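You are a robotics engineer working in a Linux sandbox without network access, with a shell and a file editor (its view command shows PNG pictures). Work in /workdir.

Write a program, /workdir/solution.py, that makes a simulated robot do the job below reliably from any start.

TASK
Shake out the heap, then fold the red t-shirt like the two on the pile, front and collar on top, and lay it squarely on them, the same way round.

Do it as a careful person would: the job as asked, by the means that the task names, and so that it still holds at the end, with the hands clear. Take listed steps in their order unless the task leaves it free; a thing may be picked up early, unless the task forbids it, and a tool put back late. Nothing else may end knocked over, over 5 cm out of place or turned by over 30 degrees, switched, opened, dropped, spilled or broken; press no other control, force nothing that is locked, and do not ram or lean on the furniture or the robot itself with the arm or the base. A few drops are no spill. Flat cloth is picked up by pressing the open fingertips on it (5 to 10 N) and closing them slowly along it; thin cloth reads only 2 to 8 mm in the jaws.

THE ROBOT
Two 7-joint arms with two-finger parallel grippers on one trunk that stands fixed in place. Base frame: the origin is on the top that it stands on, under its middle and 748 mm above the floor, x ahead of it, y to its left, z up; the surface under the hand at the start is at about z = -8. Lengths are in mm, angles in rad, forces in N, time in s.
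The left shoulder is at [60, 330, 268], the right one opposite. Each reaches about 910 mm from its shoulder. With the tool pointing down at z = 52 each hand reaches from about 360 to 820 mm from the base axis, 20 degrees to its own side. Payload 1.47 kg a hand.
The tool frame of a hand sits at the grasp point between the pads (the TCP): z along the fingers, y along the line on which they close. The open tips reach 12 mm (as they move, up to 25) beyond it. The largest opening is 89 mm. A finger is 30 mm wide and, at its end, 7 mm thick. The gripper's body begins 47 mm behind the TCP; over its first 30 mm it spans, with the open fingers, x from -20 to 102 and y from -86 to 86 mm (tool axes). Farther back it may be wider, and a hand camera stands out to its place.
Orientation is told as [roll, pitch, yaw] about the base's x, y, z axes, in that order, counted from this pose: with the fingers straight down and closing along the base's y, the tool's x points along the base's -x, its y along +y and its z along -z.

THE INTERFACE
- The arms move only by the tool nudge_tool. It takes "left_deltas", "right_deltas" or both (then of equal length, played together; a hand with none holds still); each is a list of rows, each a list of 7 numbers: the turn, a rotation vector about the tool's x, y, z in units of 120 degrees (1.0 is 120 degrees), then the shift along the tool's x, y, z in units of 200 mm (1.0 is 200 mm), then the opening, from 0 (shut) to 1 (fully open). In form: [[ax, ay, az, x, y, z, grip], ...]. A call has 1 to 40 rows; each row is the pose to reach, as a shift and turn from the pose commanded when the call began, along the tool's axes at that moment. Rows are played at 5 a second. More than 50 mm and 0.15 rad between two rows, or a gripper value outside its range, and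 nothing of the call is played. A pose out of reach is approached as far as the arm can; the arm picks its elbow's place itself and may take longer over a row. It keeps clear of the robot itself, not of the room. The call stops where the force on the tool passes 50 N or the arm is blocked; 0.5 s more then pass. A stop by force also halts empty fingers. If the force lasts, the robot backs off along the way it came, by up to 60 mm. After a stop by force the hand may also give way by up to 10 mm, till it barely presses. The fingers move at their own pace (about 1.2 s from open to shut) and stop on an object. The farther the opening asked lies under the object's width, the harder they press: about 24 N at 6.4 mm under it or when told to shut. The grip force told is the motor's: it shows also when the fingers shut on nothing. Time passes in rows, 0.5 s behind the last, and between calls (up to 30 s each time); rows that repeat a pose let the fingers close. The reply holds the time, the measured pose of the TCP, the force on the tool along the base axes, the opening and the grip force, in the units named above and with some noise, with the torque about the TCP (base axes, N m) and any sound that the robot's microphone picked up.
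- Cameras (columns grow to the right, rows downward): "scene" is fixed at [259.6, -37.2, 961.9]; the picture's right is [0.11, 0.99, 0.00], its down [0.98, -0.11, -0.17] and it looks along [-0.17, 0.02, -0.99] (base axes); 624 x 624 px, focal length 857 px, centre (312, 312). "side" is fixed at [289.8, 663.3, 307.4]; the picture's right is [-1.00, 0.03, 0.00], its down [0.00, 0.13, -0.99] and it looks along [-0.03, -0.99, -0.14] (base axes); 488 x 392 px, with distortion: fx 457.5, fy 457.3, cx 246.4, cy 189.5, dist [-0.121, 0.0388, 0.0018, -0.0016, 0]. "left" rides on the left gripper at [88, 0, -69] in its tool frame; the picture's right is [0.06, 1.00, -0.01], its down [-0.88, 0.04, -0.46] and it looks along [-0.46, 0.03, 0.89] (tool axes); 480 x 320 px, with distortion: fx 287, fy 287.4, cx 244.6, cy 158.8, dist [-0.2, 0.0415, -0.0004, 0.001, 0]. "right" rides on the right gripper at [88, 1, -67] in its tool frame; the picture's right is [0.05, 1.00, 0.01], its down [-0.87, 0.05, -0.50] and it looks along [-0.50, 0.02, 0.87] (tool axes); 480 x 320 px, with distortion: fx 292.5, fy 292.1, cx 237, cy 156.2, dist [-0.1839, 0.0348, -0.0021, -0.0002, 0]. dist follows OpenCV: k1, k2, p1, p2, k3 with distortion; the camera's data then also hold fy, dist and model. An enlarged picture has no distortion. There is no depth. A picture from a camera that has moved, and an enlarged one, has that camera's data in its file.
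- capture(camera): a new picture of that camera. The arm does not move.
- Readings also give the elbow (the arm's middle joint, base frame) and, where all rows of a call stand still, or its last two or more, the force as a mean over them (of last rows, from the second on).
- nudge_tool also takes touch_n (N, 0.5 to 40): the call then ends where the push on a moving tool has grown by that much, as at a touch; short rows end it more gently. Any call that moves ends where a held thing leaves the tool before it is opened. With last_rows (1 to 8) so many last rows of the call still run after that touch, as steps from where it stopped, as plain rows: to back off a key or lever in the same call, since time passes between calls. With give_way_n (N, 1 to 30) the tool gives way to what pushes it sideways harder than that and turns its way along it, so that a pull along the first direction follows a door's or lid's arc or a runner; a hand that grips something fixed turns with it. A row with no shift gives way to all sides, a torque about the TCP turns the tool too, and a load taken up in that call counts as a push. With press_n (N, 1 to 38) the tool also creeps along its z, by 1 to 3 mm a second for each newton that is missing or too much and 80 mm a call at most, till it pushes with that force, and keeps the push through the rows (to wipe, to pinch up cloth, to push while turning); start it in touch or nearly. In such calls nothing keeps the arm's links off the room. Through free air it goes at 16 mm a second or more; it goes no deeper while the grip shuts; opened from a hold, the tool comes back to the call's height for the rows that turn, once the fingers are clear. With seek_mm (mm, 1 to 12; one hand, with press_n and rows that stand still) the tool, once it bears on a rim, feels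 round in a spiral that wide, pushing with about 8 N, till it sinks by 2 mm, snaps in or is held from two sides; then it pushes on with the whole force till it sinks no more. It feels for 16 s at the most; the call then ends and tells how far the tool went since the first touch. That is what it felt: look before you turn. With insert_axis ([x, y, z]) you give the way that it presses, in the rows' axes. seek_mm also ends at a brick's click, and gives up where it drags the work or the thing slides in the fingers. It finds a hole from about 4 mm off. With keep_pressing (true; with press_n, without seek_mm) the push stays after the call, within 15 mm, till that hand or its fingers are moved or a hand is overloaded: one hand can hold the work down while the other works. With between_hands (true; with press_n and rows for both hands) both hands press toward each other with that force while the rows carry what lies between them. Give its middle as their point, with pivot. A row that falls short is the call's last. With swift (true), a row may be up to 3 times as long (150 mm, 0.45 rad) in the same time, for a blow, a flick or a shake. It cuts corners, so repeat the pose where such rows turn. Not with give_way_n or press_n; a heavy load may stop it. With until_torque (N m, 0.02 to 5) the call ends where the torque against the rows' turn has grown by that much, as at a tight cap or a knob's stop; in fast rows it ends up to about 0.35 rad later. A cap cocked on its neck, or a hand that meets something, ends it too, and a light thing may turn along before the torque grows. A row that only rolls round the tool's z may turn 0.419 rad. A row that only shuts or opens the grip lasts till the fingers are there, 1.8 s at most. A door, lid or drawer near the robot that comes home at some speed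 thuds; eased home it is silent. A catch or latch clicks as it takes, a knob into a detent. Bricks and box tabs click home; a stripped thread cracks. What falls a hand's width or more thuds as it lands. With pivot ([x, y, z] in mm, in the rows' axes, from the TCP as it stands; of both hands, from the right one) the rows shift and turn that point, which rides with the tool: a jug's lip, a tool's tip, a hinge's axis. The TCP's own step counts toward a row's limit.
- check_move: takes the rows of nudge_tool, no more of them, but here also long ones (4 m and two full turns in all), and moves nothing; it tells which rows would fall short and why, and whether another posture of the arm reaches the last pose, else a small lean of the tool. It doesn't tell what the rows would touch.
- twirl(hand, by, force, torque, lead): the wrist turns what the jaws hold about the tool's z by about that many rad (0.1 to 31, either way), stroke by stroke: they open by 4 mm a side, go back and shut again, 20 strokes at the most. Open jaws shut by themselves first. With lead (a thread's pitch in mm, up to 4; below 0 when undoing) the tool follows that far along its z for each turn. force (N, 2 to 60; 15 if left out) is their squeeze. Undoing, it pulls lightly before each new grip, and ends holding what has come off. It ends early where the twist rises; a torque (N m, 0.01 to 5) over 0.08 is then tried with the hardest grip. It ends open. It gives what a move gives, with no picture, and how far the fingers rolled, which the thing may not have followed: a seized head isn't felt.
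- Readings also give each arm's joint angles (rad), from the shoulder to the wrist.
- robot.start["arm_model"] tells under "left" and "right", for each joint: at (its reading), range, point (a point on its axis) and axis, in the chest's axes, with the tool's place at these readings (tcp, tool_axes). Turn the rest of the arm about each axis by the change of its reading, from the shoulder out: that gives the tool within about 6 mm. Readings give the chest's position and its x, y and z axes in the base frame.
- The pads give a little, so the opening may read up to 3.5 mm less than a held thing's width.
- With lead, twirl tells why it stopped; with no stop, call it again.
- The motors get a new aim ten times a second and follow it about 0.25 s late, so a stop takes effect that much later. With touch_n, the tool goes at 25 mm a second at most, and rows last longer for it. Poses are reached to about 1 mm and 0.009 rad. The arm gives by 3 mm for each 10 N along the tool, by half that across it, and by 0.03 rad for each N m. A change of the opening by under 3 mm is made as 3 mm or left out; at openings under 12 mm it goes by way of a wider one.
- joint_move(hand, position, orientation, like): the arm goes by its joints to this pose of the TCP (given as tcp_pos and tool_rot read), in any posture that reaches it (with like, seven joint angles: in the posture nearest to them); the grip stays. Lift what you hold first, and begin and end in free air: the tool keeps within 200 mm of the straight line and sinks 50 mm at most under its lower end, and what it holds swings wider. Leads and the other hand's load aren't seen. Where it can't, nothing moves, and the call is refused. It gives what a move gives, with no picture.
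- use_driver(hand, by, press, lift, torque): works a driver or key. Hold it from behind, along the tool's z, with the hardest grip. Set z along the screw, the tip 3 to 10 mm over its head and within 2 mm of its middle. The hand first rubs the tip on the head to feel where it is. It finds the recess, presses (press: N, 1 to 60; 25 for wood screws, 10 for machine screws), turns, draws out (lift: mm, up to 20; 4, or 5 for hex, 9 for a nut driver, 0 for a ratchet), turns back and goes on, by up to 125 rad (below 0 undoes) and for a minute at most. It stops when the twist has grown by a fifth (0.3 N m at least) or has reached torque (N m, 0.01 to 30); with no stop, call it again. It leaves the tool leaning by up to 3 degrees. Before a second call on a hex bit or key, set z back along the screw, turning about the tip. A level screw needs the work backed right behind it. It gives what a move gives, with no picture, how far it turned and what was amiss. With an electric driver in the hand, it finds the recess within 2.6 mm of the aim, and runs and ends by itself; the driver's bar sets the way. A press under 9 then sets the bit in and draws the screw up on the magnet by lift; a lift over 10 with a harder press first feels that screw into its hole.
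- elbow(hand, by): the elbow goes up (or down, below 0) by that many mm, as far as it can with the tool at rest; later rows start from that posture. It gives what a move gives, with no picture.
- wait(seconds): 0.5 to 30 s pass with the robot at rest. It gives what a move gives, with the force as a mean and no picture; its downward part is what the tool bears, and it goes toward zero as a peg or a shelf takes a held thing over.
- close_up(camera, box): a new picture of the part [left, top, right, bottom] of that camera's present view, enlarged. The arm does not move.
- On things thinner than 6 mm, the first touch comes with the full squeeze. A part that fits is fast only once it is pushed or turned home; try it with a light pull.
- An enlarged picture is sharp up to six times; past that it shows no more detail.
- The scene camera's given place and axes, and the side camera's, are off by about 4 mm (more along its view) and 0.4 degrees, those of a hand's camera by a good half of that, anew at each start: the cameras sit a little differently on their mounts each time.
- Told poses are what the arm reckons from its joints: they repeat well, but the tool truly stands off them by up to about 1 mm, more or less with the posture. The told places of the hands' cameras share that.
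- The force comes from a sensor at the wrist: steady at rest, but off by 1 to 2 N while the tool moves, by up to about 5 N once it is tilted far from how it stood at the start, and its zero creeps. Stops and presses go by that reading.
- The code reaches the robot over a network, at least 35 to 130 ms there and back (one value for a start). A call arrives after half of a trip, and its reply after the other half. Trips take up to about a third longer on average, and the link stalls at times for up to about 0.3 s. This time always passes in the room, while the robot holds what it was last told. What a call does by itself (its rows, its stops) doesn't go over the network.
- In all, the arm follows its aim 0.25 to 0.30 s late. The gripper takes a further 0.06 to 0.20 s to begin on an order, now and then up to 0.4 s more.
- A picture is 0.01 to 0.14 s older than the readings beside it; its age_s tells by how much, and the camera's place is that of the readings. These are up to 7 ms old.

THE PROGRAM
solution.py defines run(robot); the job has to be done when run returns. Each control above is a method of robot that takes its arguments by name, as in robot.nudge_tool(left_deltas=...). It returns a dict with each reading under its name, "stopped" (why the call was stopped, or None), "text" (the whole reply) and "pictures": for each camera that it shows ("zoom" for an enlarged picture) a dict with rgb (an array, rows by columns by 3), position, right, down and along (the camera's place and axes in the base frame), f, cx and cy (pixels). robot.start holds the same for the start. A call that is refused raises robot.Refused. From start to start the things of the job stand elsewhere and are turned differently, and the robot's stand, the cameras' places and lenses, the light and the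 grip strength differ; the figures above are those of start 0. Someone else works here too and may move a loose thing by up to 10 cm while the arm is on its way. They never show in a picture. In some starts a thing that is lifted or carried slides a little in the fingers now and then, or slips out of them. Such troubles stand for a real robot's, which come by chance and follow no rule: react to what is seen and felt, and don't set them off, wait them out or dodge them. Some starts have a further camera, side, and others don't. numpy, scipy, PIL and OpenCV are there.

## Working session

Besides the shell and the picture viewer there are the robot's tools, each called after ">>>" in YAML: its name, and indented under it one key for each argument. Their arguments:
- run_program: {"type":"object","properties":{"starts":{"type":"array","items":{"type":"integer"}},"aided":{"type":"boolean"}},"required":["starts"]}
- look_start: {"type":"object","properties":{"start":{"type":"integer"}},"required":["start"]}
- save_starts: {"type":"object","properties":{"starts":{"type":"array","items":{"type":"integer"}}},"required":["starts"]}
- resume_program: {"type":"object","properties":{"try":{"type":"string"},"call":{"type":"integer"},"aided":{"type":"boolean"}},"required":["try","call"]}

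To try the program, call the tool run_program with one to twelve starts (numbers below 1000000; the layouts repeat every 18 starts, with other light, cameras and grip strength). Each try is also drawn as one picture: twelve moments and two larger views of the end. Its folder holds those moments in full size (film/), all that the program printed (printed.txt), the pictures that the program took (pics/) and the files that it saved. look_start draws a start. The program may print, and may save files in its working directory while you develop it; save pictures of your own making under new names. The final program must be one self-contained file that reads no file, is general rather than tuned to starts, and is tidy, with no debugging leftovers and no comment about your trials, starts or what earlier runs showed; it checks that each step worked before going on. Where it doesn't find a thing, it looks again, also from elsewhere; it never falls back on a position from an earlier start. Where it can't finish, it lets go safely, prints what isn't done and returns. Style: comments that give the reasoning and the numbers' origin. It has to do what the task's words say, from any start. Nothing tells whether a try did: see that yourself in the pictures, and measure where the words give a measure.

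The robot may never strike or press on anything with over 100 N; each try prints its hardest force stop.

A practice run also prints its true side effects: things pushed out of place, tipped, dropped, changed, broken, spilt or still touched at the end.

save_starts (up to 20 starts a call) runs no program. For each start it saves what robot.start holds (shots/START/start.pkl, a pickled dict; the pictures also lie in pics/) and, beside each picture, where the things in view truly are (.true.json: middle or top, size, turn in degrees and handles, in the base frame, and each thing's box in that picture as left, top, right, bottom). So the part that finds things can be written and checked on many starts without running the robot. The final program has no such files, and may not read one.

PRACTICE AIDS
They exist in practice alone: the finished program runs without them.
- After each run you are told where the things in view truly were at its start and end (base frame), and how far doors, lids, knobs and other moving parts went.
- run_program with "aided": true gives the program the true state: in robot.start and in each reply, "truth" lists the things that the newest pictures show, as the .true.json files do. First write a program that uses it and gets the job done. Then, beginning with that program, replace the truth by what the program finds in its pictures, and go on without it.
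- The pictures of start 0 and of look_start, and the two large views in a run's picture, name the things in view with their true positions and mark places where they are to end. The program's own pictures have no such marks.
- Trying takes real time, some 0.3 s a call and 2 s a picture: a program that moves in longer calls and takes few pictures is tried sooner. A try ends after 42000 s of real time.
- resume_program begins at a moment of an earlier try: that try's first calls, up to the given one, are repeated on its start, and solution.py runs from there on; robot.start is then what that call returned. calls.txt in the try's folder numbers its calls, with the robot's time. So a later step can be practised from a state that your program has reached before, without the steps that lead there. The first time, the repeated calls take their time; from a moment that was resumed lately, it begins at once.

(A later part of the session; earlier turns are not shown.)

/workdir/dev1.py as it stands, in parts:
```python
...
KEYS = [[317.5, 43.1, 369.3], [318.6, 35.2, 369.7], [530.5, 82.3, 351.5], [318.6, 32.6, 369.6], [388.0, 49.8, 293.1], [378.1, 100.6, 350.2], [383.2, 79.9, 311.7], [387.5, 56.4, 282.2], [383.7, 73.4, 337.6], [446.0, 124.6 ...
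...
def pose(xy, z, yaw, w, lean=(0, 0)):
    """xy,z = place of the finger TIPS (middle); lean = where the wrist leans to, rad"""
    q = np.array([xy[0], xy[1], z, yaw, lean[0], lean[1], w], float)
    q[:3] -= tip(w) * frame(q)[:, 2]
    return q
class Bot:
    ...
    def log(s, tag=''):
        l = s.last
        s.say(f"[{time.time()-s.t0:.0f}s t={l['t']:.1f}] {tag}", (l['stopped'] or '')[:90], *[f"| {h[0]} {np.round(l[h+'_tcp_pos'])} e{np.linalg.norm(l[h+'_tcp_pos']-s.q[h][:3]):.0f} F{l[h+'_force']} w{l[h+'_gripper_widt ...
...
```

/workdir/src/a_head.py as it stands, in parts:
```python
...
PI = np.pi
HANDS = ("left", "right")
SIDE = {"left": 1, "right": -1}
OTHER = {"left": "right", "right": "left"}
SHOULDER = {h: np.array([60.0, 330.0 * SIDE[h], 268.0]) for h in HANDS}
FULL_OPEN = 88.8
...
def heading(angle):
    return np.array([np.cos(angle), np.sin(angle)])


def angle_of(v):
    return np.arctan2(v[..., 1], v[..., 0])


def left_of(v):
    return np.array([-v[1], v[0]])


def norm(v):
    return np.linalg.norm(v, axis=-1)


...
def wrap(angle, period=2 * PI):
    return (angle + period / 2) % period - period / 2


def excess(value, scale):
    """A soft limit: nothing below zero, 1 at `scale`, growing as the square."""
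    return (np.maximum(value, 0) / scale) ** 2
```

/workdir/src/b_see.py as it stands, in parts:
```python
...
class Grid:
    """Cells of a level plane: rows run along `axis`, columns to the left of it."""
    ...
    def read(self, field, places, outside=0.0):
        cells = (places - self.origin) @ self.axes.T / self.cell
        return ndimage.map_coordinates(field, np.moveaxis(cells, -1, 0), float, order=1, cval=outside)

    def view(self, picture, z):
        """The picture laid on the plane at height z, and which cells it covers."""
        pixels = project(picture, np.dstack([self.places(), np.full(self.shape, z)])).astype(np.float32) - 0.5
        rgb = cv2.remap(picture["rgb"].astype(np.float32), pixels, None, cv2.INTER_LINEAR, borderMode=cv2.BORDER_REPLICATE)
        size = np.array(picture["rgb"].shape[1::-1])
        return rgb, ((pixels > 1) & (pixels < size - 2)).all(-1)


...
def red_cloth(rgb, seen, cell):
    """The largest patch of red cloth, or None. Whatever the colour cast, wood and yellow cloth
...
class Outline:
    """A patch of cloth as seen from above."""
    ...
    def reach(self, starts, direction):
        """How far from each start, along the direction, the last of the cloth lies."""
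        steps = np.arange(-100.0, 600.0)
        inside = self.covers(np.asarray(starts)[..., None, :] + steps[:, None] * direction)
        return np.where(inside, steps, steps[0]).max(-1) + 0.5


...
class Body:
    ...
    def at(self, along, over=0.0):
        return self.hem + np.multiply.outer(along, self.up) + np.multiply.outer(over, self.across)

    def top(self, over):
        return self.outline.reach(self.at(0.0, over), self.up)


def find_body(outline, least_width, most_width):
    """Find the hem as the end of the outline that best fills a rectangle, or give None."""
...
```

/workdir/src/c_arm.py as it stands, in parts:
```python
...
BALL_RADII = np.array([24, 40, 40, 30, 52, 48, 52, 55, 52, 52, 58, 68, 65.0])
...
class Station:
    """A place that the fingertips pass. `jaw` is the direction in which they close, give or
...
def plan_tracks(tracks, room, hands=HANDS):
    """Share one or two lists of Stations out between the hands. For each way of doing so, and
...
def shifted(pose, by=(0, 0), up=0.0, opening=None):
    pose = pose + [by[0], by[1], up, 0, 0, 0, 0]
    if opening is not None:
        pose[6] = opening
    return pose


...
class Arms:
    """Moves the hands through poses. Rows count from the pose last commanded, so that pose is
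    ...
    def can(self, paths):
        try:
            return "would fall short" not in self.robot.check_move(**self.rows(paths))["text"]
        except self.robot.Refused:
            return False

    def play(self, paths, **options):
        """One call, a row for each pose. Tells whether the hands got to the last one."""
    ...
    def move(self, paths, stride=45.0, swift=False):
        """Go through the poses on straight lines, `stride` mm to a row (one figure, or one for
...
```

```bash
cd /workdir
python3 - <<'E'
import re
k=re.search(r'KEYS = .*',open('dev1.py').read()).group(0)
open('devlog.py','w').write('import time, pickle, sys\n'+k+r'''
def variant(robot): return int(np.argmin(np.linalg.norm(np.array(KEYS) - robot.start['left_tcp_pos'], axis=1)))
class Logged:
    def __init__(s, robot):
        s.r = robot; s.start = robot.start; s.Refused = robot.Refused; s.t0 = time.time(); s.f = open('log.txt', 'w'); s.pics = []; s.tag = ''
        s.truth = {t['name']: t for t in robot.start.get('truth', [])}
        np.set_printoptions(precision=2, suppress=True, linewidth=200)
    def say(s, *a): print(*a, file=s.f, flush=True)
    def __getattr__(s, name):
        def call(**kw):
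            f = sys._getframe(1); who = []
            while f and f.f_code.co_name != 'run': who.append(f.f_code.co_name); f = f.f_back
            who = '<'.join(w for w in who if w not in ('play', 'move', '<genexpr>', '<lambda>'))[:40]
            try: l = getattr(s.r, name)(**kw)
            except s.Refused as e:
                s.say('REFUSED', name, who, e); raise
            s.truth.update({t['name']: t for t in l.get('truth', [])})
            if name == 'check_move': s.say('   check', who, l['text'][:260])
            elif l.get('pictures'):
                p = dict(next(iter(l['pictures'].values()))); p['tag'] = s.tag + '_' + kw['camera'] + ('Z' if name == 'close_up' else ''); p['truth'] = dict(s.truth); p['who'] = who
                t = s.truth.get('red t-shirt', {})
                s.say('   pic', len(s.pics), p['tag'], who, {k: t[k] for k in ('own_corners', 'neck', 'lies_open', 'top_z') if k in t})
                s.pics.append(p); pickle.dump(s.pics, open('pics.pkl', 'wb'))
            else:
                hs = [h for h in HANDS if h + '_deltas' in kw or kw.get('hand') == h]
                s.say(f"[{time.time()-s.t0:.0f}s t={l['t']:.1f}] {who}", (l['stopped'] or '')[:100], *[f"| {h[0]} {np.round(l[h+'_tcp_pos']).astype(int)} F{l[h+'_force']} w{l[h+'_gripper_width']} el{np.round(l[h+'_elbow']).astype(int)} j7 {l[h+'_joint angles'][6]:.1f}" for h in hs], *[x[:200] for x in l['text'].split('\n') if 'short' in x])
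            return l
        return call
''')
E
cat > e5.py <<'E'
class Room:
    def cost(self, balls):
        return excess((balls[..., 0] + BALL_RADII).max(-1) - 690, 12) + excess(-140 - (balls[..., 0] - BALL_RADII).min(-1), 15)

class Grip:
    def __init__(self, edge, out, bite, gap=8):
        self.out, self.opening = out, bite + gap
        self.middle = edge + out * (gap - bite) / 2; self.held = edge - out * (bite - 3); self.jaw = angle_of(out)
    def stations(self, z):
        return [Station(self.middle, z, self.jaw, self.opening, pressing=True)]

class W:
    def __init__(s, robot):
        s.robot = robot; s.arms = Arms(robot); s.room = Room(); s.zt = -3.3
    def park(s, h): return np.array([290, 470 * SIDE[h], 330, np.clip(s.arms.pose[h][3], PI + .55 * SIDE[h] - 2.2, PI + .55 * SIDE[h] + 2.2), 0, 0, FULL_OPEN])
    def look(s, c, tag, z=None):
        s.robot.tag = tag
        h = 'left' if c[1] > 0 else 'right'
        q = np.array([c[0] - 15, c[1], 490, PI, -.42, 0, FULL_OPEN])
        s.arms.move({OTHER[h]: [s.park(OTHER[h])]}, 120, True)
        s.arms.move({h: [q]}, 120, True)
        p = s.robot.capture(camera=h)['pictures'][h]
        s.robot.close_up(camera=h, box=[75, 20, 405, 240])
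        g = Grid(c, 330); return Outline(g, red_cloth(*g.view(p, s.zt + 4 if z is None else z), 1.))
    def plan(s, tracks):
        plans = plan_tracks(tracks, s.room)
        s.robot.say('plan', [round(c, 1) for c, _ in plans], {h: p[[0, -1]].round(2).tolist() for h, p in plans[0][1].items()})
        return plans[0][1]
    def pinch(s, plan, grips, press=7):
        A = s.arms
        st = {h: p[0] for h, p in plan.items()}
        G = {h: min(grips, key=lambda g: norm(g.middle - st[h][:2])) for h in st}
        pk = {h: s.park(h) for h in HANDS}
        for h in st: pk[h][3] = st[h][3] + wrap(angle_of(pk[h][:3] - SHOULDER[h]) - angle_of(st[h][:3] - SHOULDER[h]))
        A.move({h: [pk[h]] for h in HANDS}, 120, True)
        A.move({h: [shifted(q, up=130)] for h, q in st.items()}, 100, True)
        A.can({h: list(p) for h, p in plan.items()})
        A.move({h: [shifted(q, up=20), shifted(q, up=4)] for h, q in st.items()})
        rows = {}
        for h, q in st.items():
            q = A.pose[h]; d = G[h].held - G[h].middle
            rows[h] = [q] * 4 + [shifted(q, d * k, opening=q[6] * (1 - k)) for k in (.25, .5, .75, 1, 1)]
        A.play(rows, press_n=press)
        s.robot.say(A.reading['text'].split('chest axes')[1][60:], A.reading['stopped'])
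    def release(s, d, w=40, sweep=30):
        A = s.arms
        A.move({h: [shifted(A.pose[h], v * 3, opening=w * .6), shifted(A.pose[h], v * 8, opening=w), shifted(A.pose[h], v * 16, opening=w), shifted(A.pose[h], v * (10 + sweep), 2, opening=w), shifted(A.pose[h], v * (25 + sweep), 40, opening=w), shifted(A.pose[h], v * (25 + sweep), 120, opening=w)] for h, v in d.items()})
    def lay(s, grips, span, hang, tail, d, shake, z0=None, lean=0., turn=None, zend=6, press=7, zp=0):
        """tail: where the hanging end is to lie"""
        z0 = s.zt if z0 is None else z0
        mid = np.mean([g.held for g in grips], 0); ac = left_of(d)
        if len(grips) == 2:
            v = grips[0].held - grips[1].held
            if turn is None: turn = wrap(angle_of(ac) - angle_of(v), PI)
            ac = heading(angle_of(v) + turn)
        tracks = []
        for g, k in zip(grips, (1, -1)):
            o = ac * k * span / 2; j = g.jaw + turn
            up = mid - np.mean([x.out for x in grips], 0) * hang * .6
            tracks.append(g.stations(s.zt + zp) + [Station(g.held * .8 + .2 * (up + g.held - mid), s.zt + hang * .3, g.jaw), Station(up + (o if abs(turn) < .8 else g.held - mid), z0 + hang + 45, j if abs(turn) < .8 else g.jaw), Station(tail - 25 * d + o, z0 + hang + 22, j),
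                Station(tail + 45 * d + o, z0 + hang - 25, j), Station(tail + (hang - 15) * d + o, z0 + zend + 18, j, lean=lean * d), Station(tail + (hang + 3) * d + o, z0 + zend, j, lean=lean * d)])
        plan = s.plan(tracks); s.pinch(plan, grips, press); A = s.arms
        A.move({h: p[1:3] for h, p in plan.items()})
        if shake: A.move({h: [shifted(p[2], up=z) for z in (70, 0, 70, 0)] for h, p in plan.items()}, 140, True)
        dist = max(norm(p[3, :3] - p[2, :3]) for p in plan.values())
        A.move({h: p[3:4] for h, p in plan.items()}, max(dist / 5.4, 1) if dist < 200 else dist / 10.9)
        s.robot.tag = 'hang%d' % hang
        if hang < 250: s.robot.capture(camera='side'); s.robot.capture(camera=list(plan)[0])
        A.move({h: p[4:] for h, p in plan.items()}, [30, 40, 14])
        s.release({h: d for h in plan}, max(40, grips[0].opening), grips[0].opening)
    def fold(s, grips, targets, d, zend=8, lean=.5, zp=0):
        tracks = []
        for g, t in zip(grips, targets):
            r = norm(t - g.held) / 2
            tracks.append(g.stations(s.zt + zp) + [Station(g.held + (t - g.held) * (1 - np.cos(a)) / 2, s.zt + zend * a / PI + .75 * r * np.sin(a), g.jaw, lean=lean * d * a / PI) for a in np.linspace(0, PI, 6)[1:]])
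        plan = s.plan(tracks); s.pinch(plan, grips)
        s.arms.move({h: p[1:] for h, p in plan.items()}, 32)
        s.release({h: d for h in plan})

def run(robot):
    v = variant(robot); robot = Logged(robot); w = W(robot); zt = w.zt; X = np.array([1., 0])
    sides, half, carry, bite = [('2', '2hem', '1fold', 35), ('2', '2hem', '1side', 35), ('2', '2hem', '2fold', 35), ('2', '2top', '1fold', 35), ('2', '2top', '1side', 35), ('2', '2top', '2fold', 35),
        ('sl', '1hem', '1fold', 60), ('hem', '1hem', '1fold', 35), ('2', '1hem', '1fold', 60), ('2', '2hem', '2collar', 35), ('sl', '2top', '1fold', 60), ('hem', '2top', '1side', 60)][v]
    T = robot.truth['red t-shirt']
    A, B = np.array(T['corners'][1][:2]), np.array(T['corners'][3][:2])
    th = angle_of(B - A) - np.arctan2(227, -99)
    ia, ib = th + np.radians(126.6), th + np.radians(-13)
    yc = -60
    w.lay([Grip(A, -heading(ia - PI / 4), 38, 2), Grip(B, -heading(ib - PI / 4), 38, 2)], 405, 285, np.array([530, yc]), -X, True)
    b = find_body(w.look([390, yc], 'laid1'), 250, 400)
    G = [Grip(b.corners[k] - k * 16 * b.across, -b.up, 24) for k in (1, -1)]
    w.lay(G, b.width - 30, 412, np.array([170, yc]), X, v % 2)
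    b = find_body(w.look([390, yc], 'laid2'), 250, 400); robot.say('body', b.hem, b.up, b.width, b.length)
    f = 90
    for k in (1, -1):
        al = b.top(np.array([k * .56 * b.width]))[0] - 14
        e = b.at(al, k * b.outline.reach(b.at(al), k * b.across))
        G = [Grip(e, k * b.across, 32), Grip(b.corners[k] + 17 * b.up, k * b.across, 24)]
        Tg = [g.held - k * b.across * (2 * (k * (g.held - b.hem) @ b.across - f) - 6) for g in G]
        for idx in {'2': [[0, 1]], 'sl': [[0], [1]], 'hem': [[1], [0]]}[sides]:
            w.fold([G[i] for i in idx], [Tg[i] for i in idx], -k * b.across)
    o = w.look([390, yc], 'sides'); s = find_body(o, 150, 260) or b; robot.say('strip', s.hem, s.up, s.width, s.length, s is b)
    sh = float(np.mean(s.top(np.array([-80, 80]))))
    if half == '2top':
        G = [Grip(s.at(s.top(np.array([k * 72.]))[0], k * 72.), s.up, 30) for k in (1, -1)]
        w.fold(G, [g.held - s.up * (2 * ((g.held - s.hem) @ s.up - sh / 2) - 8) for g in G], -s.up, 14, zp=2)
    else:
        G = [Grip(s.at(-o.reach(s.at(0., k), -s.up), k), -s.up, 28) for k in ((70., -70.) if half == '2hem' else (0.,))]
        w.fold(G, [g.held - s.up * (2 * ((g.held - s.hem) @ s.up - sh / 2) + 12) for g in G], s.up, 14, zp=2)
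    o = w.look([390, yc], 'half', zt + 12)
    up = -s.up if half == '2top' else s.up; flip = half != '2top'
    pu = heading(np.radians(4)); pc = np.array([365., 287.]); ac = left_of(up)
    c = o.middle + up * (o.reach(o.middle, up) - o.reach(o.middle, -up)) / 2
    out = {'fold': -up, 'side': ac * np.sign(ac[1]), 'collar': up}[carry[1:]]
    if 'side' in carry: turn = wrap(angle_of(pu) - angle_of(up))
    else: turn = wrap(angle_of(pu) - angle_of(up) + PI * flip)
    if carry[0] == '2' and abs(turn) > 2: turn = wrap(turn + PI)
    d = heading(angle_of(out) + turn + PI * flip)
    G = [Grip(c + left_of(out) * k + out * o.reach(c + left_of(out) * k, out), out, bite, 12) for k in ((72., -72.) if carry[0] == '2' else (0.,))]
    ln = o.reach(c, out) + o.reach(c, -out); robot.say('packet', c, ln, o.reach(c, left_of(out)) + o.reach(c, -left_of(out)))
    w.lay(G, 144 * (len(G) - 1), ln - bite, pc - d * ln / 2, d, False, z0=34, lean=.5 * flip, turn=turn, zend=10, zp=5)
    w.look(pc, 'final', 45)
    print(v, time.time() - robot.t0)
E
cat src/a_head.py src/b_see.py src/c_arm.py devlog.py e5.py > solution.py
cat > fake.py <<'E'
# dry run: a robot that reaches every row and replays saved pictures
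import pickle,sys,numpy as np,runpy,os
from scipy.spatial.transform import Rotation as Rot
class Fake:
    class Refused(Exception): pass
    def __init__(s,start,pics):
        s.start=start; s.l=dict(start); s.pics=pics
    def nudge_tool(s,swift=False,**kw):
        l=dict(s.l); l['pictures']={}; l.pop('truth',None)
        for h,sd in (('left',1),('right',-1)):
            if h+'_deltas' not in kw: continue
            r=np.array(kw[h+'_deltas']); assert len(r)<=40
            R=Rot.from_euler('xyz',l[h+'_tool_rot']).as_matrix()*[-1,1,-1]
            rr=np.vstack([np.zeros(7),r]); q=Rot.from_rotvec(rr[:,:3]*np.radians(120))
            assert np.linalg.norm(np.diff(rr[:,3:6],axis=0),axis=1).max()*200<=(150 if swift else 50) and (q[:-1].inv()*q[1:]).magnitude().max()<=(.45 if swift else .15)
            l[h+'_tcp_pos']=list(l[h+'_tcp_pos']+R@r[-1,3:6]*200); R=R@q[-1].as_matrix()*[-1,1,-1]
            l[h+'_tool_rot']=list(Rot.from_matrix(R).as_euler('xyz')); l[h+'_gripper_width']=max(4,r[-1,6]*88.8)
            p=l[h+'_tcp_pos']+247*R[:,2]; j=list(l[h+'_joint angles']); j[6]=sd*((np.arctan2(R[1,0],R[0,0])-np.arctan2(p[1]-330*sd,p[0]-60))%(2*np.pi)-np.pi); l[h+'_joint angles']=j
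        l['t']+=.2*len(r)+.6; s.l=l; return l
    def check_move(s,**kw): return {'text':'ok'}
    def capture(s,camera): return {'pictures':{camera:s.pics[0]}}
    def close_up(s,camera,box):
        p=s.pics[0]
        if len(s.pics)>1: s.pics.pop(0)
        return {'pictures':{'zoom':p}}
if __name__=='__main__':
    import json
    st=pickle.load(open(f'shots/{sys.argv[1]}/start.pkl','rb')); st['truth']=json.load(open(f'shots/{sys.argv[1]}/pics/000_scene.true.json'))['things']
    pics=[p for p in pickle.load(open('runs/008_start183/pics.pkl','rb')) if p['tag'].startswith('laid')]
    m=runpy.run_path('solution.py'); os.chdir('tmp'); m['run'](Fake(st,pics))
E
for s in 3 57 129 165; do python3 fake.py $s; grep plan tmp/log.txt | cut -c1-50; done; grep plan tmp/log.txt | cut -c1-330; tail -3 tmp/log.txt | cut -c1-100
```

```text
0 1.2262988090515137
plan [np.float64(2.0), np.float64(2.0), np.float64
plan [np.float64(0.1), np.float64(0.1), np.float64
plan [np.float64(1.4), np.float64(2.0), np.float64
plan [np.float64(0.8), np.float64(0.8), np.float64
plan [np.float64(13.8), np.float64(23.0), np.float
plan [np.float64(30.1), np.float64(39.0), np.float
3 1.227752923965454
plan [np.float64(2.0), np.float64(2.0), np.float64
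plan [np.float64(0.1), np.float64(0.1), np.float64
plan [np.float64(1.4), np.float64(2.0), np.float64
plan [np.float64(0.8), np.float64(0.8), np.float64
plan [np.float64(16.3), np.float64(23.2), np.float
plan [np.float64(2.6), np.float64(5.5), np.float64
7 1.1021208763122559
plan [np.float64(2.0), np.float64(2.0), np.float64
plan [np.float64(0.1), np.float64(0.1), np.float64
plan [np.float64(0.9), np.float64(5.9), np.float64
plan [np.float64(0.5), np.float64(1.1), np.float64
plan [np.float64(0.4), np.float64(0.6), np.float64
plan [np.float64(0.2), np.float64(0.2), np.float64
plan [np.float64(0.0), np.float64(0.4), np.float64
plan [np.float64(30.1), np.float64(39.0), np.float
9 1.271493673324585
plan [np.float64(2.0), np.float64(2.0), np.float64
plan [np.float64(0.1), np.float64(0.1), np.float64
plan [np.float64(1.4), np.float64(2.0), np.float64
plan [np.float64(0.8), np.float64(0.8), np.float64
plan [np.float64(13.8), np.float64(23.0), np.float
plan [np.float64(18.9), np.float64(24.0), np.float
plan [np.float64(2.0), np.float64(2.0), np.float64(2.3), np.float64(2.3), np.float64(83.7), np.float64(84.0), np.float64(96.1), np.float64(96.4)] {'right': [[339.01, -160.42, -3.3, 2.74, 0.14, -0.06, 40.0], [242.0, -262.5, 2.7, 2.51, 0.65, 0.0, 0.0]], 'left': [[298.41, 50.83, -3.3, 3.45, 0.14, 0.05, 40.0], [242.0, 142.5, 2.7, 3.
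plan [np.float64(0.1), np.float64(0.1), np.float64(0.4), np.float64(0.4), np.float64(76.8), np.float64(81.4), np.float64(90.6), np.float64(130.5)] {'right': [[505.06, -211.62, -3.3, 4.7, 0.0, 0.0, 32.0], [585.0, -205.33, 2.7, 4.68, 0.0, 0.0, 0.0]], 'left': [[499.97, 79.51, -3.3, 1.56, 0.0, 0.0, 32.0], [585.0, 85.33, 2.7, 1.54, 0
plan [np.float64(1.4), np.float64(2.0), np.float64(6.8), np.float64(8.2), np.float64(12.3), np.float64(12.7), np.float64(21.5), np.float64(22.1)] {'left': [[254.41, -269.14, -3.3, 3.13, 0.0, -0.0, 40.0], [255.56, -111.14, 4.7, 3.13, 0.2, 0.5, 0.0]], 'right': [[579.95, -243.75, -3.3, 3.13, -0.15, 0.0, 32.0], [580.72, -137.25, 4.7
plan [np.float64(0.8), np.float64(0.8), np.float64(0.9), np.float64(1.1), np.float64(1.8), np.float64(2.0), np.float64(2.2), np.float64(2.2)] {'left': [[256.97, 83.85, -3.3, 3.13, 0.15, -0.0, 40.0], [255.94, -58.15, 4.7, 3.13, -0.0, -0.5, 0.0]], 'right': [[586.47, 61.71, -3.3, 3.13, -0.15, 0.0, 32.0], [585.7, -44.78, 4.7, 3.13, 
plan [np.float64(13.8), np.float64(23.0), np.float64(27.2), np.float64(37.6), np.float64(51.3), np.float64(72.3), np.float64(75.0), np.float64(142.7)] {'right': [[588.2, -161.05, -1.3, 1.56, -0.0, -0.15, 36.0], [227.71, -158.44, 10.7, 1.56, 0.15, 0.0, 0.0]], 'left': [[591.22, -21.07, -1.3, 4.71, 0.0, 0.15, 36.0], [226.73, -18.43
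plan [np.float64(18.9), np.float64(24.0), np.float64(35.8), np.float64(41.5), np.float64(206.3), np.float64(219.1), np.float64(229.7), np.float64(259.1)] {'right': [[199.17, -159.3, 1.7, 1.56, 0.0, 0.3, 47.0], [542.6, 227.31, 44.0, 1.64, 0.04, -0.42, 0.0]], 'left': [[206.21, -15.34, 1.7, 4.71, 0.0, 0.3, 47.0], [538.54, 371.25, 4
[1s t=115.6] look  | l [345 287 506] F[0.0, 0.0, 0.0] w88.8 el[ 75 330 565] j7 0.2
   pic 8 final_left look {'own_corners': [[251.0, -27.0, -2.0], [321.0, -45.0, -2.0], [339.0, -160.0
   pic 9 final_leftZ look {'own_corners': [[251.0, -27.0, -2.0], [321.0, -45.0, -2.0], [339.0, -160.
```

>>> run_program:
  starts: [3,21,39,57,75,93,111,129,147,165,183,201]
  aided: true

```text
start 3: the program ran to its end; ended at 132 s after 72 calls; force stops 0; side effects: none; picture: runs/009_start3/film.png
truly, at the start (base frame, mm): red t-shirt middle [327.0, -50.0, 29.0], its own corners (two of the hem, then the upper outer ends) [[251.0, -27.0, -2.0], [321.0, -45.0, -2.0], [339.0, -160.0, -2.0], [301.0, 41.0, -2.0]], the middle of its top edge [398.0, -100.0, 2.0], 20% lying open; red banana plug middle [381.0, -450.0, 3.0], turned -76.0 degrees; red banana plug middle [387.0, -476.0, 3.0], turned -71.0 degrees; red patch lead middle [290.0, -492.0, 0.0]; folded yellow t-shirt middle [371.0, 284.0, 27.0]; blue banana plug middle [388.0, -532.0, 3.0], turned -88.0 degrees; folded blue t-shirt middle [375.0, 291.0, 7.0]
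truly, at the end (base frame, mm): red t-shirt middle [405.0, 286.0, 52.0], its own corners (two of the hem, then the upper outer ends) [[469.0, 338.0, 44.0], [446.0, 268.0, 38.0], [478.0, 192.0, 9.0], [478.0, 330.0, 41.0]], the middle of its top edge [464.0, 303.0, 38.0], 27% lying open; red patch lead middle [290.0, -492.0, 0.0]; red banana plug middle [381.0, -450.0, 3.0], turned -76.0 degrees; red banana plug middle [387.0, -476.0, 3.0], turned -71.0 degrees; blue patch lead middle [291.0, -564.0, 0.0]; blue banana plug middle [388.0, -532.0, 3.0], turned -88.0 degrees; blue banana plug middle [390.0, -590.0, 3.0], turned -88.0 degrees
truly, parts that move: door bolt slides from 0 (shut) to 40 (open) mm: 0 at the start, 0 to 0 on the way, 0 at the end
0 1633.5932667255402

start 21: the program crashed; ended at 134 s after 70 calls; force stops 0; side effects: ts tee is still touched; picture: runs/009_start21/film.png
truly, at the start (base frame, mm): red t-shirt middle [327.0, -50.0, 29.0], its own corners (two of the hem, then the upper outer ends) [[251.0, -27.0, -2.0], [321.0, -45.0, -2.0], [339.0, -160.0, -2.0], [301.0, 41.0, -2.0]], the middle of its top edge [398.0, -100.0, 2.0], 20% lying open; red banana plug middle [381.0, -450.0, 3.0], turned -76.0 degrees; red banana plug middle [387.0, -476.0, 3.0], turned -71.0 degrees; blue banana plug middle [388.0, -532.0, 3.0], turned -88.0 degrees; red patch lead middle [290.0, -492.0, 0.0]; blue banana plug middle [390.0, -590.0, 3.0], turned -88.0 degrees; blue patch lead middle [291.0, -564.0, 0.0]; folded yellow t-shirt middle [371.0, 284.0, 27.0]; folded blue t-shirt middle [375.0, 291.0, 7.0]
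truly, at the end (base frame, mm): red t-shirt middle [344.0, 251.0, 38.0], its own corners (two of the hem, then the upper outer ends) [[450.0, 300.0, 45.0], [373.0, 201.0, 7.0], [337.0, 107.0, 1.0], [357.0, 280.0, 52.0]], the middle of its top edge [451.0, 235.0, 39.0], 32% lying open; folded yellow t-shirt middle [369.0, 295.0, 26.0]; folded blue t-shirt middle [375.0, 298.0, 6.0]
Traceback (most recent call last):
  File "solution.py", line 619, in run
    w.lay(G, 144 * (len(G) - 1), ln - bite, pc - d * ln / 2, d, False, z0=34, lean=.5 * flip, turn=turn, zend=10, zp=5)
    ~~~~~^^^^^^^^^^^^^^^^^^^^^^^^^^^^^^^^^^^^^^^^^^^^^^^^^^^^^^^^^^^^^^^^^^^^^^^^^^^^^^^^^^^^^^^^^^^^^^^^^^^^^^^^^^^^^^
  File "solution.py", line 568, in lay
    s.release({h: d for h in plan}, max(40, grips[0].opening), grips[0].opening)
    ~~~~~~~~~^^^^^^^^^^^^^^^^^^^^^^^^^^^^^^^^^^^^^^^^^^^^^^^^^^^^^^^^^^^^^^^^^^^
  File "solution.py", line 545, in release
    A.move({h: [shifted(A.pose[h], v * 3, opening=w * .6), shifted(A.pose[h], v * 8, opening=w), shifted(A.pose[h], v * 16, opening=w), shifted(A.pose[h], v * (10 + sweep), 2, opening=w), shifted(A.pose[h], v * (25 + sweep), 40, opening=w), shifted(A.pose[h], v * (25 + sweep), 120, opening=w)] for h, v in d.items()})
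    ~~~~~~^^^^^^^^^^^^^^^^^^^^^^^^^^^^^^^^^^^^^^^^^^^^^^^^^^^^^^^^^^^^^^^^^^^^^^^^^^^^^^^^^^^^^^^^^^^^^^^^^^^^^^^^^^^^^^^^^^^^^^^^^^^^^^^^^^^^^^^^^^^^^^^^^^^^^^^^^^^^^^^^^^^^^^^^^^^^^^^^^^^^^^^^^^^^^^^^^^^^^^^^^^^^^^^^^^^^^^^^^^^^^^^^^^^^^^^^^^^^^^^^^^^^^^^^^^^^^^^^^^^^^^^^^^^^^^^^^^^^^^^^^^^^^^^^^^^^^^^^^^^^^^^^^^^^
  File "solution.py", line 466, in move
    raise Setback("an arm fell short")
<run_path>.Setback: an arm fell short

start 39: the program ran to its end; ended at 133 s after 71 calls; force stops 0; side effects: none; picture: runs/009_start39/film.png
truly, at the start (base frame, mm): red t-shirt middle [327.0, -50.0, 29.0], its own corners (two of the hem, then the upper outer ends) [[251.0, -27.0, -2.0], [321.0, -45.0, -2.0], [339.0, -160.0, -2.0], [301.0, 41.0, -2.0]], the middle of its top edge [398.0, -100.0, 2.0], 20% lying open; red banana plug middle [381.0, -450.0, 3.0], turned -76.0 degrees; red banana plug middle [387.0, -476.0, 3.0], turned -71.0 degrees; folded yellow t-shirt middle [371.0, 284.0, 27.0]; red patch lead middle [290.0, -492.0, 0.0]; folded blue t-shirt middle [375.0, 291.0, 7.0]; blue banana plug middle [388.0, -532.0, 3.0], turned -88.0 degrees
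truly, at the end (base frame, mm): red t-shirt middle [354.0, 292.0, 49.0], its own corners (two of the hem, then the upper outer ends) [[439.0, 367.0, 51.0], [432.0, 226.0, 52.0], [383.0, 254.0, 53.0], [376.0, 349.0, 46.0]], the middle of its top edge [453.0, 303.0, 42.0], 28% lying open; red patch lead middle [290.0, -492.0, 0.0]; red banana plug middle [381.0, -450.0, 3.0], turned -76.0 degrees; red banana plug middle [387.0, -476.0, 3.0], turned -71.0 degrees; blue patch lead middle [291.0, -564.0, 0.0]; blue banana plug middle [388.0, -532.0, 3.0], turned -88.0 degrees; blue banana plug middle [390.0, -590.0, 3.0], turned -88.0 degrees
2 1587.438395023346

start 57: the program crashed; ended at 110 s after 55 calls; force stops 0; side effects: none; picture: runs/009_start57/film.png
truly, at the start (base frame, mm): red t-shirt middle [327.0, -50.0, 29.0], its own corners (two of the hem, then the upper outer ends) [[251.0, -27.0, -2.0], [321.0, -45.0, -2.0], [339.0, -160.0, -2.0], [301.0, 41.0, -2.0]], the middle of its top edge [398.0, -100.0, 2.0], 20% lying open; red banana plug middle [381.0, -450.0, 3.0], turned -76.0 degrees; red banana plug middle [387.0, -476.0, 3.0], turned -71.0 degrees; red patch lead middle [290.0, -492.0, 0.0]; blue banana plug middle [388.0, -532.0, 3.0], turned -88.0 degrees; folded yellow t-shirt middle [371.0, 284.0, 27.0]; blue patch lead middle [291.0, -564.0, 0.0]; blue banana plug middle [390.0, -590.0, 3.0], turned -88.0 degrees; folded blue t-shirt middle [375.0, 291.0, 7.0]
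truly, at the end (base frame, mm): red t-shirt middle [477.0, -70.0, 12.0], its own corners (two of the hem, then the upper outer ends) [[582.0, -45.0, 9.0], [584.0, -110.0, 8.0], [414.0, -140.0, 31.0], [495.0, -17.0, 7.0]], the middle of its top edge [550.0, -93.0, 16.0], 27% lying open; folded yellow t-shirt middle [371.0, 284.0, 27.0]; folded blue t-shirt middle [375.0, 291.0, 7.0]; red banana plug middle [381.0, -450.0, 3.0], turned -76.0 degrees; red banana plug middle [387.0, -476.0, 3.0], turned -71.0 degrees
truly, parts that move: door bolt slides from 0 (shut) to 40 (open) mm: 0 at the start, 0 to 0 on the way, 0 at the end
Traceback (most recent call last):
  File "solution.py", line 604, in run
    w.fold(G, [g.held - s.up * (2 * ((g.held - s.hem) @ s.up - sh / 2) - 8) for g in G], -s.up, 14, zp=2)
    ~~~~~~^^^^^^^^^^^^^^^^^^^^^^^^^^^^^^^^^^^^^^^^^^^^^^^^^^^^^^^^^^^^^^^^^^^^^^^^^^^^^^^^^^^^^^^^^^^^^^^
  File "solution.py", line 576, in fold
    s.release({h: d for h in plan})
    ~~~~~~~~~^^^^^^^^^^^^^^^^^^^^^^
  File "solution.py", line 545, in release
    A.move({h: [shifted(A.pose[h], v * 3, opening=w * .6), shifted(A.pose[h], v * 8, opening=w), shifted(A.pose[h], v * 16, opening=w), shifted(A.pose[h], v * (10 + sweep), 2, opening=w), shifted(A.pose[h], v * (25 + sweep), 40, opening=w), shifted(A.pose[h], v * (25 + sweep), 120, opening=w)] for h, v in d.items()})
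    ~~~~~~^^^^^^^^^^^^^^^^^^^^^^^^^^^^^^^^^^^^^^^^^^^^^^^^^^^^^^^^^^^^^^^^^^^^^^^^^^^^^^^^^^^^^^^^^^^^^^^^^^^^^^^^^^^^^^^^^^^^^^^^^^^^^^^^^^^^^^^^^^^^^^^^^^^^^^^^^^^^^^^^^^^^^^^^^^^^^^^^^^^^^^^^^^^^^^^^^^^^^^^^^^^^^^^^^^^^^^^^^^^^^^^^^^^^^^^^^^^^^^^^^^^^^^^^^^^^^^^^^^^^^^^^^^^^^^^^^^^^^^^^^^^^^^^^^^^^^^^^^^^^^^^^^^^^
  File "solution.py", line 466, in move
    raise Setback("an arm fell short")
<run_path>.Setback: an arm fell short

start 75: the program crashed; ended at 97 s after 47 calls; force stops 0; side effects: none; picture: runs/009_start75/film.png
truly, at the start (base frame, mm): red t-shirt middle [327.0, -50.0, 29.0], its own corners (two of the hem, then the upper outer ends) [[251.0, -27.0, -2.0], [321.0, -45.0, -2.0], [339.0, -160.0, -2.0], [301.0, 41.0, -2.0]], the middle of its top edge [398.0, -100.0, 2.0], 20% lying open; folded yellow t-shirt middle [371.0, 284.0, 27.0]; folded blue t-shirt middle [375.0, 291.0, 7.0]; red banana plug middle [381.0, -450.0, 3.0], turned -76.0 degrees; red banana plug middle [387.0, -476.0, 3.0], turned -71.0 degrees; red patch lead middle [290.0, -492.0, 0.0]; blue banana plug middle [388.0, -532.0, 3.0], turned -88.0 degrees
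truly, at the end (base frame, mm): red t-shirt middle [369.0, -58.0, 5.0], its own corners (two of the hem, then the upper outer ends) [[591.0, -16.0, 7.0], [584.0, -101.0, 9.0], [281.0, -106.0, 16.0], [283.0, -8.0, 11.0]], the middle of its top edge [173.0, -61.0, 0.0], 55% lying open; folded yellow t-shirt middle [371.0, 284.0, 27.0]; folded blue t-shirt middle [375.0, 291.0, 7.0]; red patch lead middle [290.0, -492.0, 0.0]; red banana plug middle [381.0, -450.0, 3.0], turned -76.0 degrees; red banana plug middle [387.0, -476.0, 3.0], turned -71.0 degrees; blue patch lead middle [291.0, -564.0, 0.0]; blue banana plug middle [388.0, -532.0, 3.0], turned -88.0 degrees; blue banana plug middle [390.0, -590.0, 3.0], turned -88.0 degrees
Traceback (most recent call last):
  File "solution.py", line 604, in run
    w.fold(G, [g.held - s.up * (2 * ((g.held - s.hem) @ s.up - sh / 2) - 8) for g in G], -s.up, 14, zp=2)
    ~~~~~~^^^^^^^^^^^^^^^^^^^^^^^^^^^^^^^^^^^^^^^^^^^^^^^^^^^^^^^^^^^^^^^^^^^^^^^^^^^^^^^^^^^^^^^^^^^^^^^
  File "solution.py", line 574, in fold
    plan = s.plan(tracks); s.pinch(plan, grips)
                           ~~~~~~~^^^^^^^^^^^^^
  File "solution.py", line 534, in pinch
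    A.move({h: [shifted(q, up=130)] for h, q in st.items()}, 100, True)
    ~~~~~~^^^^^^^^^^^^^^^^^^^^^^^^^^^^^^^^^^^^^^^^^^^^^^^^^^^^^^^^^^^^^
  File "solution.py", line 466, in move
    raise Setback("an arm fell short")
<run_path>.Setback: an arm fell short

start 93: the program crashed; ended at 95 s after 48 calls; force stops 0; side effects: none; picture: runs/009_start93/film.png
truly, at the start (base frame, mm): red t-shirt middle [327.0, -50.0, 29.0], its own corners (two of the hem, then the upper outer ends) [[251.0, -27.0, -2.0], [321.0, -45.0, -2.0], [339.0, -160.0, -2.0], [301.0, 41.0, -2.0]], the middle of its top edge [398.0, -100.0, 2.0], 20% lying open; folded yellow t-shirt middle [371.0, 284.0, 27.0]; folded blue t-shirt middle [375.0, 291.0, 7.0]; red banana plug middle [381.0, -450.0, 3.0], turned -76.0 degrees
truly, at the end (base frame, mm): red t-shirt middle [367.0, -70.0, 5.0], its own corners (two of the hem, then the upper outer ends) [[592.0, -21.0, 8.0], [587.0, -100.0, 7.0], [272.0, -136.0, 19.0], [262.0, -60.0, 19.0]], the middle of its top edge [169.0, -69.0, -1.0], 55% lying open; folded yellow t-shirt middle [371.0, 284.0, 27.0]; folded blue t-shirt middle [375.0, 291.0, 7.0]; red banana plug middle [381.0, -450.0, 3.0], turned -76.0 degrees; red patch lead middle [290.0, -492.0, 0.0]; red banana plug middle [387.0, -476.0, 3.0], turned -71.0 degrees; blue patch lead middle [291.0, -564.0, 0.0]; blue banana plug middle [388.0, -532.0, 3.0], turned -88.0 degrees
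Traceback (most recent call last):
  File "solution.py", line 604, in run
    w.fold(G, [g.held - s.up * (2 * ((g.held - s.hem) @ s.up - sh / 2) - 8) for g in G], -s.up, 14, zp=2)
    ~~~~~~^^^^^^^^^^^^^^^^^^^^^^^^^^^^^^^^^^^^^^^^^^^^^^^^^^^^^^^^^^^^^^^^^^^^^^^^^^^^^^^^^^^^^^^^^^^^^^^
  File "solution.py", line 574, in fold
    plan = s.plan(tracks); s.pinch(plan, grips)
                           ~~~~~~~^^^^^^^^^^^^^
  File "solution.py", line 534, in pinch
    A.move({h: [shifted(q, up=130)] for h, q in st.items()}, 100, True)
    ~~~~~~^^^^^^^^^^^^^^^^^^^^^^^^^^^^^^^^^^^^^^^^^^^^^^^^^^^^^^^^^^^^^
  File "solution.py", line 466, in move
    raise Setback("an arm fell short")
<run_path>.Setback: an arm fell short

start 111: the program crashed; ended at 51 s after 27 calls; force stops 0; side effects: none; picture: runs/009_start111/film.png
truly, at the start (base frame, mm): red t-shirt middle [327.0, -50.0, 29.0], its own corners (two of the hem, then the upper outer ends) [[251.0, -27.0, -2.0], [321.0, -45.0, -2.0], [339.0, -160.0, -2.0], [301.0, 41.0, -2.0]], the middle of its top edge [398.0, -100.0, 2.0], 20% lying open; red banana plug middle [381.0, -450.0, 3.0], turned -76.0 degrees; red banana plug middle [387.0, -476.0, 3.0], turned -71.0 degrees; folded yellow t-shirt middle [371.0, 284.0, 27.0]; folded blue t-shirt middle [375.0, 291.0, 7.0]; blue banana plug middle [388.0, -532.0, 3.0], turned -88.0 degrees; red patch lead middle [290.0, -492.0, 0.0]; blue banana plug middle [390.0, -590.0, 3.0], turned -88.0 degrees; blue patch lead middle [291.0, -564.0, 0.0]
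truly, at the end (base frame, mm): red t-shirt middle [335.0, -188.0, 9.0], its own corners (two of the hem, then the upper outer ends) [[380.0, -297.0, 14.0], [590.0, -215.0, 1.0], [285.0, -251.0, -2.0], [358.0, -122.0, -2.0]], the middle of its top edge [151.0, -172.0, 7.0], 48% lying open; folded yellow t-shirt middle [371.0, 284.0, 27.0]; folded blue t-shirt middle [375.0, 291.0, 7.0]
Traceback (most recent call last):
  File "solution.py", line 591, in run
    b = find_body(w.look([390, yc], 'laid2'), 250, 400); robot.say('body', b.hem, b.up, b.width, b.length)
                                                                           ^^^^^
AttributeError: 'NoneType' object has no attribute 'hem'

start 129: the program ran to its end; ended at 156 s after 86 calls; force stops 0; side effects: none; picture: runs/009_start129/film.png
truly, at the start (base frame, mm): red t-shirt middle [327.0, -50.0, 29.0], its own corners (two of the hem, then the upper outer ends) [[251.0, -27.0, -2.0], [321.0, -45.0, -2.0], [339.0, -160.0, -2.0], [301.0, 41.0, -2.0]], the middle of its top edge [398.0, -100.0, 2.0], 20% lying open; folded yellow t-shirt middle [371.0, 284.0, 27.0]; folded blue t-shirt middle [375.0, 291.0, 7.0]; red banana plug middle [381.0, -450.0, 3.0], turned -76.0 degrees; red banana plug middle [387.0, -476.0, 3.0], turned -71.0 degrees; red patch lead middle [290.0, -492.0, 0.0]; blue banana plug middle [388.0, -532.0, 3.0], turned -88.0 degrees
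truly, at the end (base frame, mm): red t-shirt middle [390.0, 283.0, 57.0], its own corners (two of the hem, then the upper outer ends) [[385.0, 327.0, 47.0], [408.0, 232.0, 38.0], [517.0, 295.0, 26.0], [400.0, 397.0, 15.0]], the middle of its top edge [473.0, 295.0, 38.0], 31% lying open; red patch lead middle [290.0, -492.0, 0.0]; red banana plug middle [381.0, -450.0, 3.0], turned -76.0 degrees; red banana plug middle [387.0, -476.0, 3.0], turned -71.0 degrees; blue patch lead middle [291.0, -564.0, 0.0]; blue banana plug middle [388.0, -532.0, 3.0], turned -88.0 degrees; blue banana plug middle [390.0, -590.0, 3.0], turned -88.0 degrees
7 1638.3824462890625

start 147: the program crashed; ended at 124 s after 69 calls; force stops 0; side effects: ts tee is still touched; picture: runs/009_start147/film.png
truly, at the start (base frame, mm): red t-shirt middle [327.0, -50.0, 29.0], its own corners (two of the hem, then the upper outer ends) [[251.0, -27.0, -2.0], [321.0, -45.0, -2.0], [339.0, -160.0, -2.0], [301.0, 41.0, -2.0]], the middle of its top edge [398.0, -100.0, 2.0], 20% lying open; red banana plug middle [381.0, -450.0, 3.0], turned -76.0 degrees; red banana plug middle [387.0, -476.0, 3.0], turned -71.0 degrees; folded yellow t-shirt middle [371.0, 284.0, 27.0]; red patch lead middle [290.0, -492.0, 0.0]; blue banana plug middle [388.0, -532.0, 3.0], turned -88.0 degrees; folded blue t-shirt middle [375.0, 291.0, 7.0]; blue patch lead middle [291.0, -564.0, 0.0]; blue banana plug middle [390.0, -590.0, 3.0], turned -88.0 degrees
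truly, at the end (base frame, mm): red t-shirt middle [346.0, 284.0, 52.0], its own corners (two of the hem, then the upper outer ends) [[344.0, 318.0, 48.0], [378.0, 258.0, 52.0], [407.0, 225.0, 43.0], [375.0, 301.0, 45.0]], the middle of its top edge [460.0, 316.0, 39.0], 27% lying open; folded yellow t-shirt middle [369.0, 284.0, 25.0]; folded blue t-shirt middle [375.0, 291.0, 6.0]
Traceback (most recent call last):
  File "solution.py", line 619, in run
    w.lay(G, 144 * (len(G) - 1), ln - bite, pc - d * ln / 2, d, False, z0=34, lean=.5 * flip, turn=turn, zend=10, zp=5)
    ~~~~~^^^^^^^^^^^^^^^^^^^^^^^^^^^^^^^^^^^^^^^^^^^^^^^^^^^^^^^^^^^^^^^^^^^^^^^^^^^^^^^^^^^^^^^^^^^^^^^^^^^^^^^^^^^^^^
  File "solution.py", line 568, in lay
    s.release({h: d for h in plan}, max(40, grips[0].opening), grips[0].opening)
    ~~~~~~~~~^^^^^^^^^^^^^^^^^^^^^^^^^^^^^^^^^^^^^^^^^^^^^^^^^^^^^^^^^^^^^^^^^^^
  File "solution.py", line 545, in release
    A.move({h: [shifted(A.pose[h], v * 3, opening=w * .6), shifted(A.pose[h], v * 8, opening=w), shifted(A.pose[h], v * 16, opening=w), shifted(A.pose[h], v * (10 + sweep), 2, opening=w), shifted(A.pose[h], v * (25 + sweep), 40, opening=w), shifted(A.pose[h], v * (25 + sweep), 120, opening=w)] for h, v in d.items()})
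    ~~~~~~^^^^^^^^^^^^^^^^^^^^^^^^^^^^^^^^^^^^^^^^^^^^^^^^^^^^^^^^^^^^^^^^^^^^^^^^^^^^^^^^^^^^^^^^^^^^^^^^^^^^^^^^^^^^^^^^^^^^^^^^^^^^^^^^^^^^^^^^^^^^^^^^^^^^^^^^^^^^^^^^^^^^^^^^^^^^^^^^^^^^^^^^^^^^^^^^^^^^^^^^^^^^^^^^^^^^^^^^^^^^^^^^^^^^^^^^^^^^^^^^^^^^^^^^^^^^^^^^^^^^^^^^^^^^^^^^^^^^^^^^^^^^^^^^^^^^^^^^^^^^^^^^^^^^
  File "solution.py", line 466, in move
    raise Setback("an arm fell short")
<run_path>.Setback: an arm fell short

start 165: the program ran to its end; ended at 136 s after 72 calls; force stops 0; side effects: none; picture: runs/009_start165/film.png
truly, at the start (base frame, mm): red t-shirt middle [327.0, -50.0, 29.0], its own corners (two of the hem, then the upper outer ends) [[251.0, -27.0, -2.0], [321.0, -45.0, -2.0], [339.0, -160.0, -2.0], [301.0, 41.0, -2.0]], the middle of its top edge [398.0, -100.0, 2.0], 20% lying open; folded yellow t-shirt middle [371.0, 284.0, 27.0]; red banana plug middle [381.0, -450.0, 3.0], turned -76.0 degrees; folded blue t-shirt middle [375.0, 291.0, 7.0]; red banana plug middle [387.0, -476.0, 3.0], turned -71.0 degrees; red patch lead middle [290.0, -492.0, 0.0]; blue banana plug middle [388.0, -532.0, 3.0], turned -88.0 degrees; blue patch lead middle [291.0, -564.0, 0.0]; blue banana plug middle [390.0, -590.0, 3.0], turned -88.0 degrees
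truly, at the end (base frame, mm): red t-shirt middle [290.0, 223.0, 26.0], its own corners (two of the hem, then the upper outer ends) [[438.0, 349.0, 58.0], [444.0, 234.0, 57.0], [263.0, 113.0, 12.0], [244.0, 181.0, 10.0]], the middle of its top edge [164.0, 109.0, 2.0], 48% lying open; red patch lead middle [290.0, -492.0, 0.0]; red banana plug middle [381.0, -450.0, 3.0], turned -76.0 degrees; red banana plug middle [387.0, -476.0, 3.0], turned -71.0 degrees; blue patch lead middle [291.0, -564.0, 0.0]; blue banana plug middle [388.0, -532.0, 3.0], turned -88.0 degrees
truly, parts that move: door bolt slides from 0 (shut) to 40 (open) mm: 0 at the start, 0 to 0 on the way, 0 at the end
9 1577.9662606716156

start 183: the program ran to its end; ended at 152 s after 85 calls; force stops 0; side effects: none; picture: runs/009_start183/film.png
truly, at the start (base frame, mm): red t-shirt middle [327.0, -50.0, 29.0], its own corners (two of the hem, then the upper outer ends) [[251.0, -27.0, -2.0], [321.0, -45.0, -2.0], [339.0, -160.0, -2.0], [301.0, 41.0, -2.0]], the middle of its top edge [398.0, -100.0, 2.0], 20% lying open; red banana plug middle [381.0, -450.0, 3.0], turned -76.0 degrees; red banana plug middle [387.0, -476.0, 3.0], turned -71.0 degrees; red patch lead middle [290.0, -492.0, 0.0]; blue banana plug middle [388.0, -532.0, 3.0], turned -88.0 degrees; folded yellow t-shirt middle [371.0, 284.0, 27.0]; folded blue t-shirt middle [375.0, 291.0, 7.0]
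truly, at the end (base frame, mm): red t-shirt middle [346.0, 276.0, 50.0], its own corners (two of the hem, then the upper outer ends) [[426.0, 331.0, 57.0], [472.0, 236.0, 39.0], [469.0, 196.0, 22.0], [328.0, 378.0, 45.0]], the middle of its top edge [445.0, 283.0, 39.0], 26% lying open; red patch lead middle [290.0, -492.0, 0.0]; red banana plug middle [381.0, -450.0, 3.0], turned -76.0 degrees; red banana plug middle [387.0, -476.0, 3.0], turned -71.0 degrees; blue patch lead middle [291.0, -564.0, 0.0]; blue banana plug middle [388.0, -532.0, 3.0], turned -88.0 degrees; blue banana plug middle [390.0, -590.0, 3.0], turned -88.0 degrees
truly, parts that move: door bolt slides from 0 (shut) to 40 (open) mm: 0 at the start, 0 to 0 on the way, 0 at the end
10 1658.4820759296417

start 201: the program crashed; ended at 96 s after 50 calls; force stops 0; side effects: none; picture: runs/009_start201/film.png
truly, at the start (base frame, mm): red t-shirt middle [327.0, -50.0, 29.0], its own corners (two of the hem, then the upper outer ends) [[251.0, -27.0, -2.0], [321.0, -45.0, -2.0], [339.0, -160.0, -2.0], [301.0, 41.0, -2.0]], the middle of its top edge [398.0, -100.0, 2.0], 20% lying open; folded yellow t-shirt middle [371.0, 284.0, 27.0]; red banana plug middle [381.0, -450.0, 3.0], turned -76.0 degrees; folded blue t-shirt middle [375.0, 291.0, 7.0]; red banana plug middle [387.0, -476.0, 3.0], turned -71.0 degrees; red patch lead middle [290.0, -492.0, 0.0]; blue banana plug middle [388.0, -532.0, 3.0], turned -88.0 degrees; blue patch lead middle [291.0, -564.0, 0.0]
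truly, at the end (base frame, mm): red t-shirt middle [378.0, -57.0, 4.0], its own corners (two of the hem, then the upper outer ends) [[596.0, -12.0, 9.0], [585.0, -107.0, 8.0], [312.0, -231.0, 3.0], [320.0, 107.0, -2.0]], the middle of its top edge [179.0, -56.0, -1.0], 75% lying open; red patch lead middle [290.0, -492.0, 0.0]; red banana plug middle [381.0, -450.0, 3.0], turned -76.0 degrees; red banana plug middle [387.0, -476.0, 3.0], turned -71.0 degrees; blue patch lead middle [291.0, -564.0, 0.0]; blue banana plug middle [388.0, -532.0, 3.0], turned -88.0 degrees; blue banana plug middle [390.0, -590.0, 3.0], turned -88.0 degrees; folded yellow t-shirt middle [371.0, 284.0, 27.0]; folded blue t-shirt middle [375.0, 291.0, 7.0]
truly, parts that move: door bolt slides from 0 (shut) to 40 (open) mm: 0 at the start, 0 to 0 on the way, 0 at the end
Traceback (most recent call last):
  File "solution.py", line 599, in run
    w.fold([G[i] for i in idx], [Tg[i] for i in idx], -k * b.across)
    ~~~~~~^^^^^^^^^^^^^^^^^^^^^^^^^^^^^^^^^^^^^^^^^^^^^^^^^^^^^^^^^^
  File "solution.py", line 574, in fold
    plan = s.plan(tracks); s.pinch(plan, grips)
                           ~~~~~~~^^^^^^^^^^^^^
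  File "solution.py", line 533, in pinch
    A.move({h: [pk[h]] for h in HANDS}, 120, True)
    ~~~~~~^^^^^^^^^^^^^^^^^^^^^^^^^^^^^^^^^^^^^^^^
  File "solution.py", line 466, in move
    raise Setback("an arm fell short")
<run_path>.Setback: an arm fell short
```

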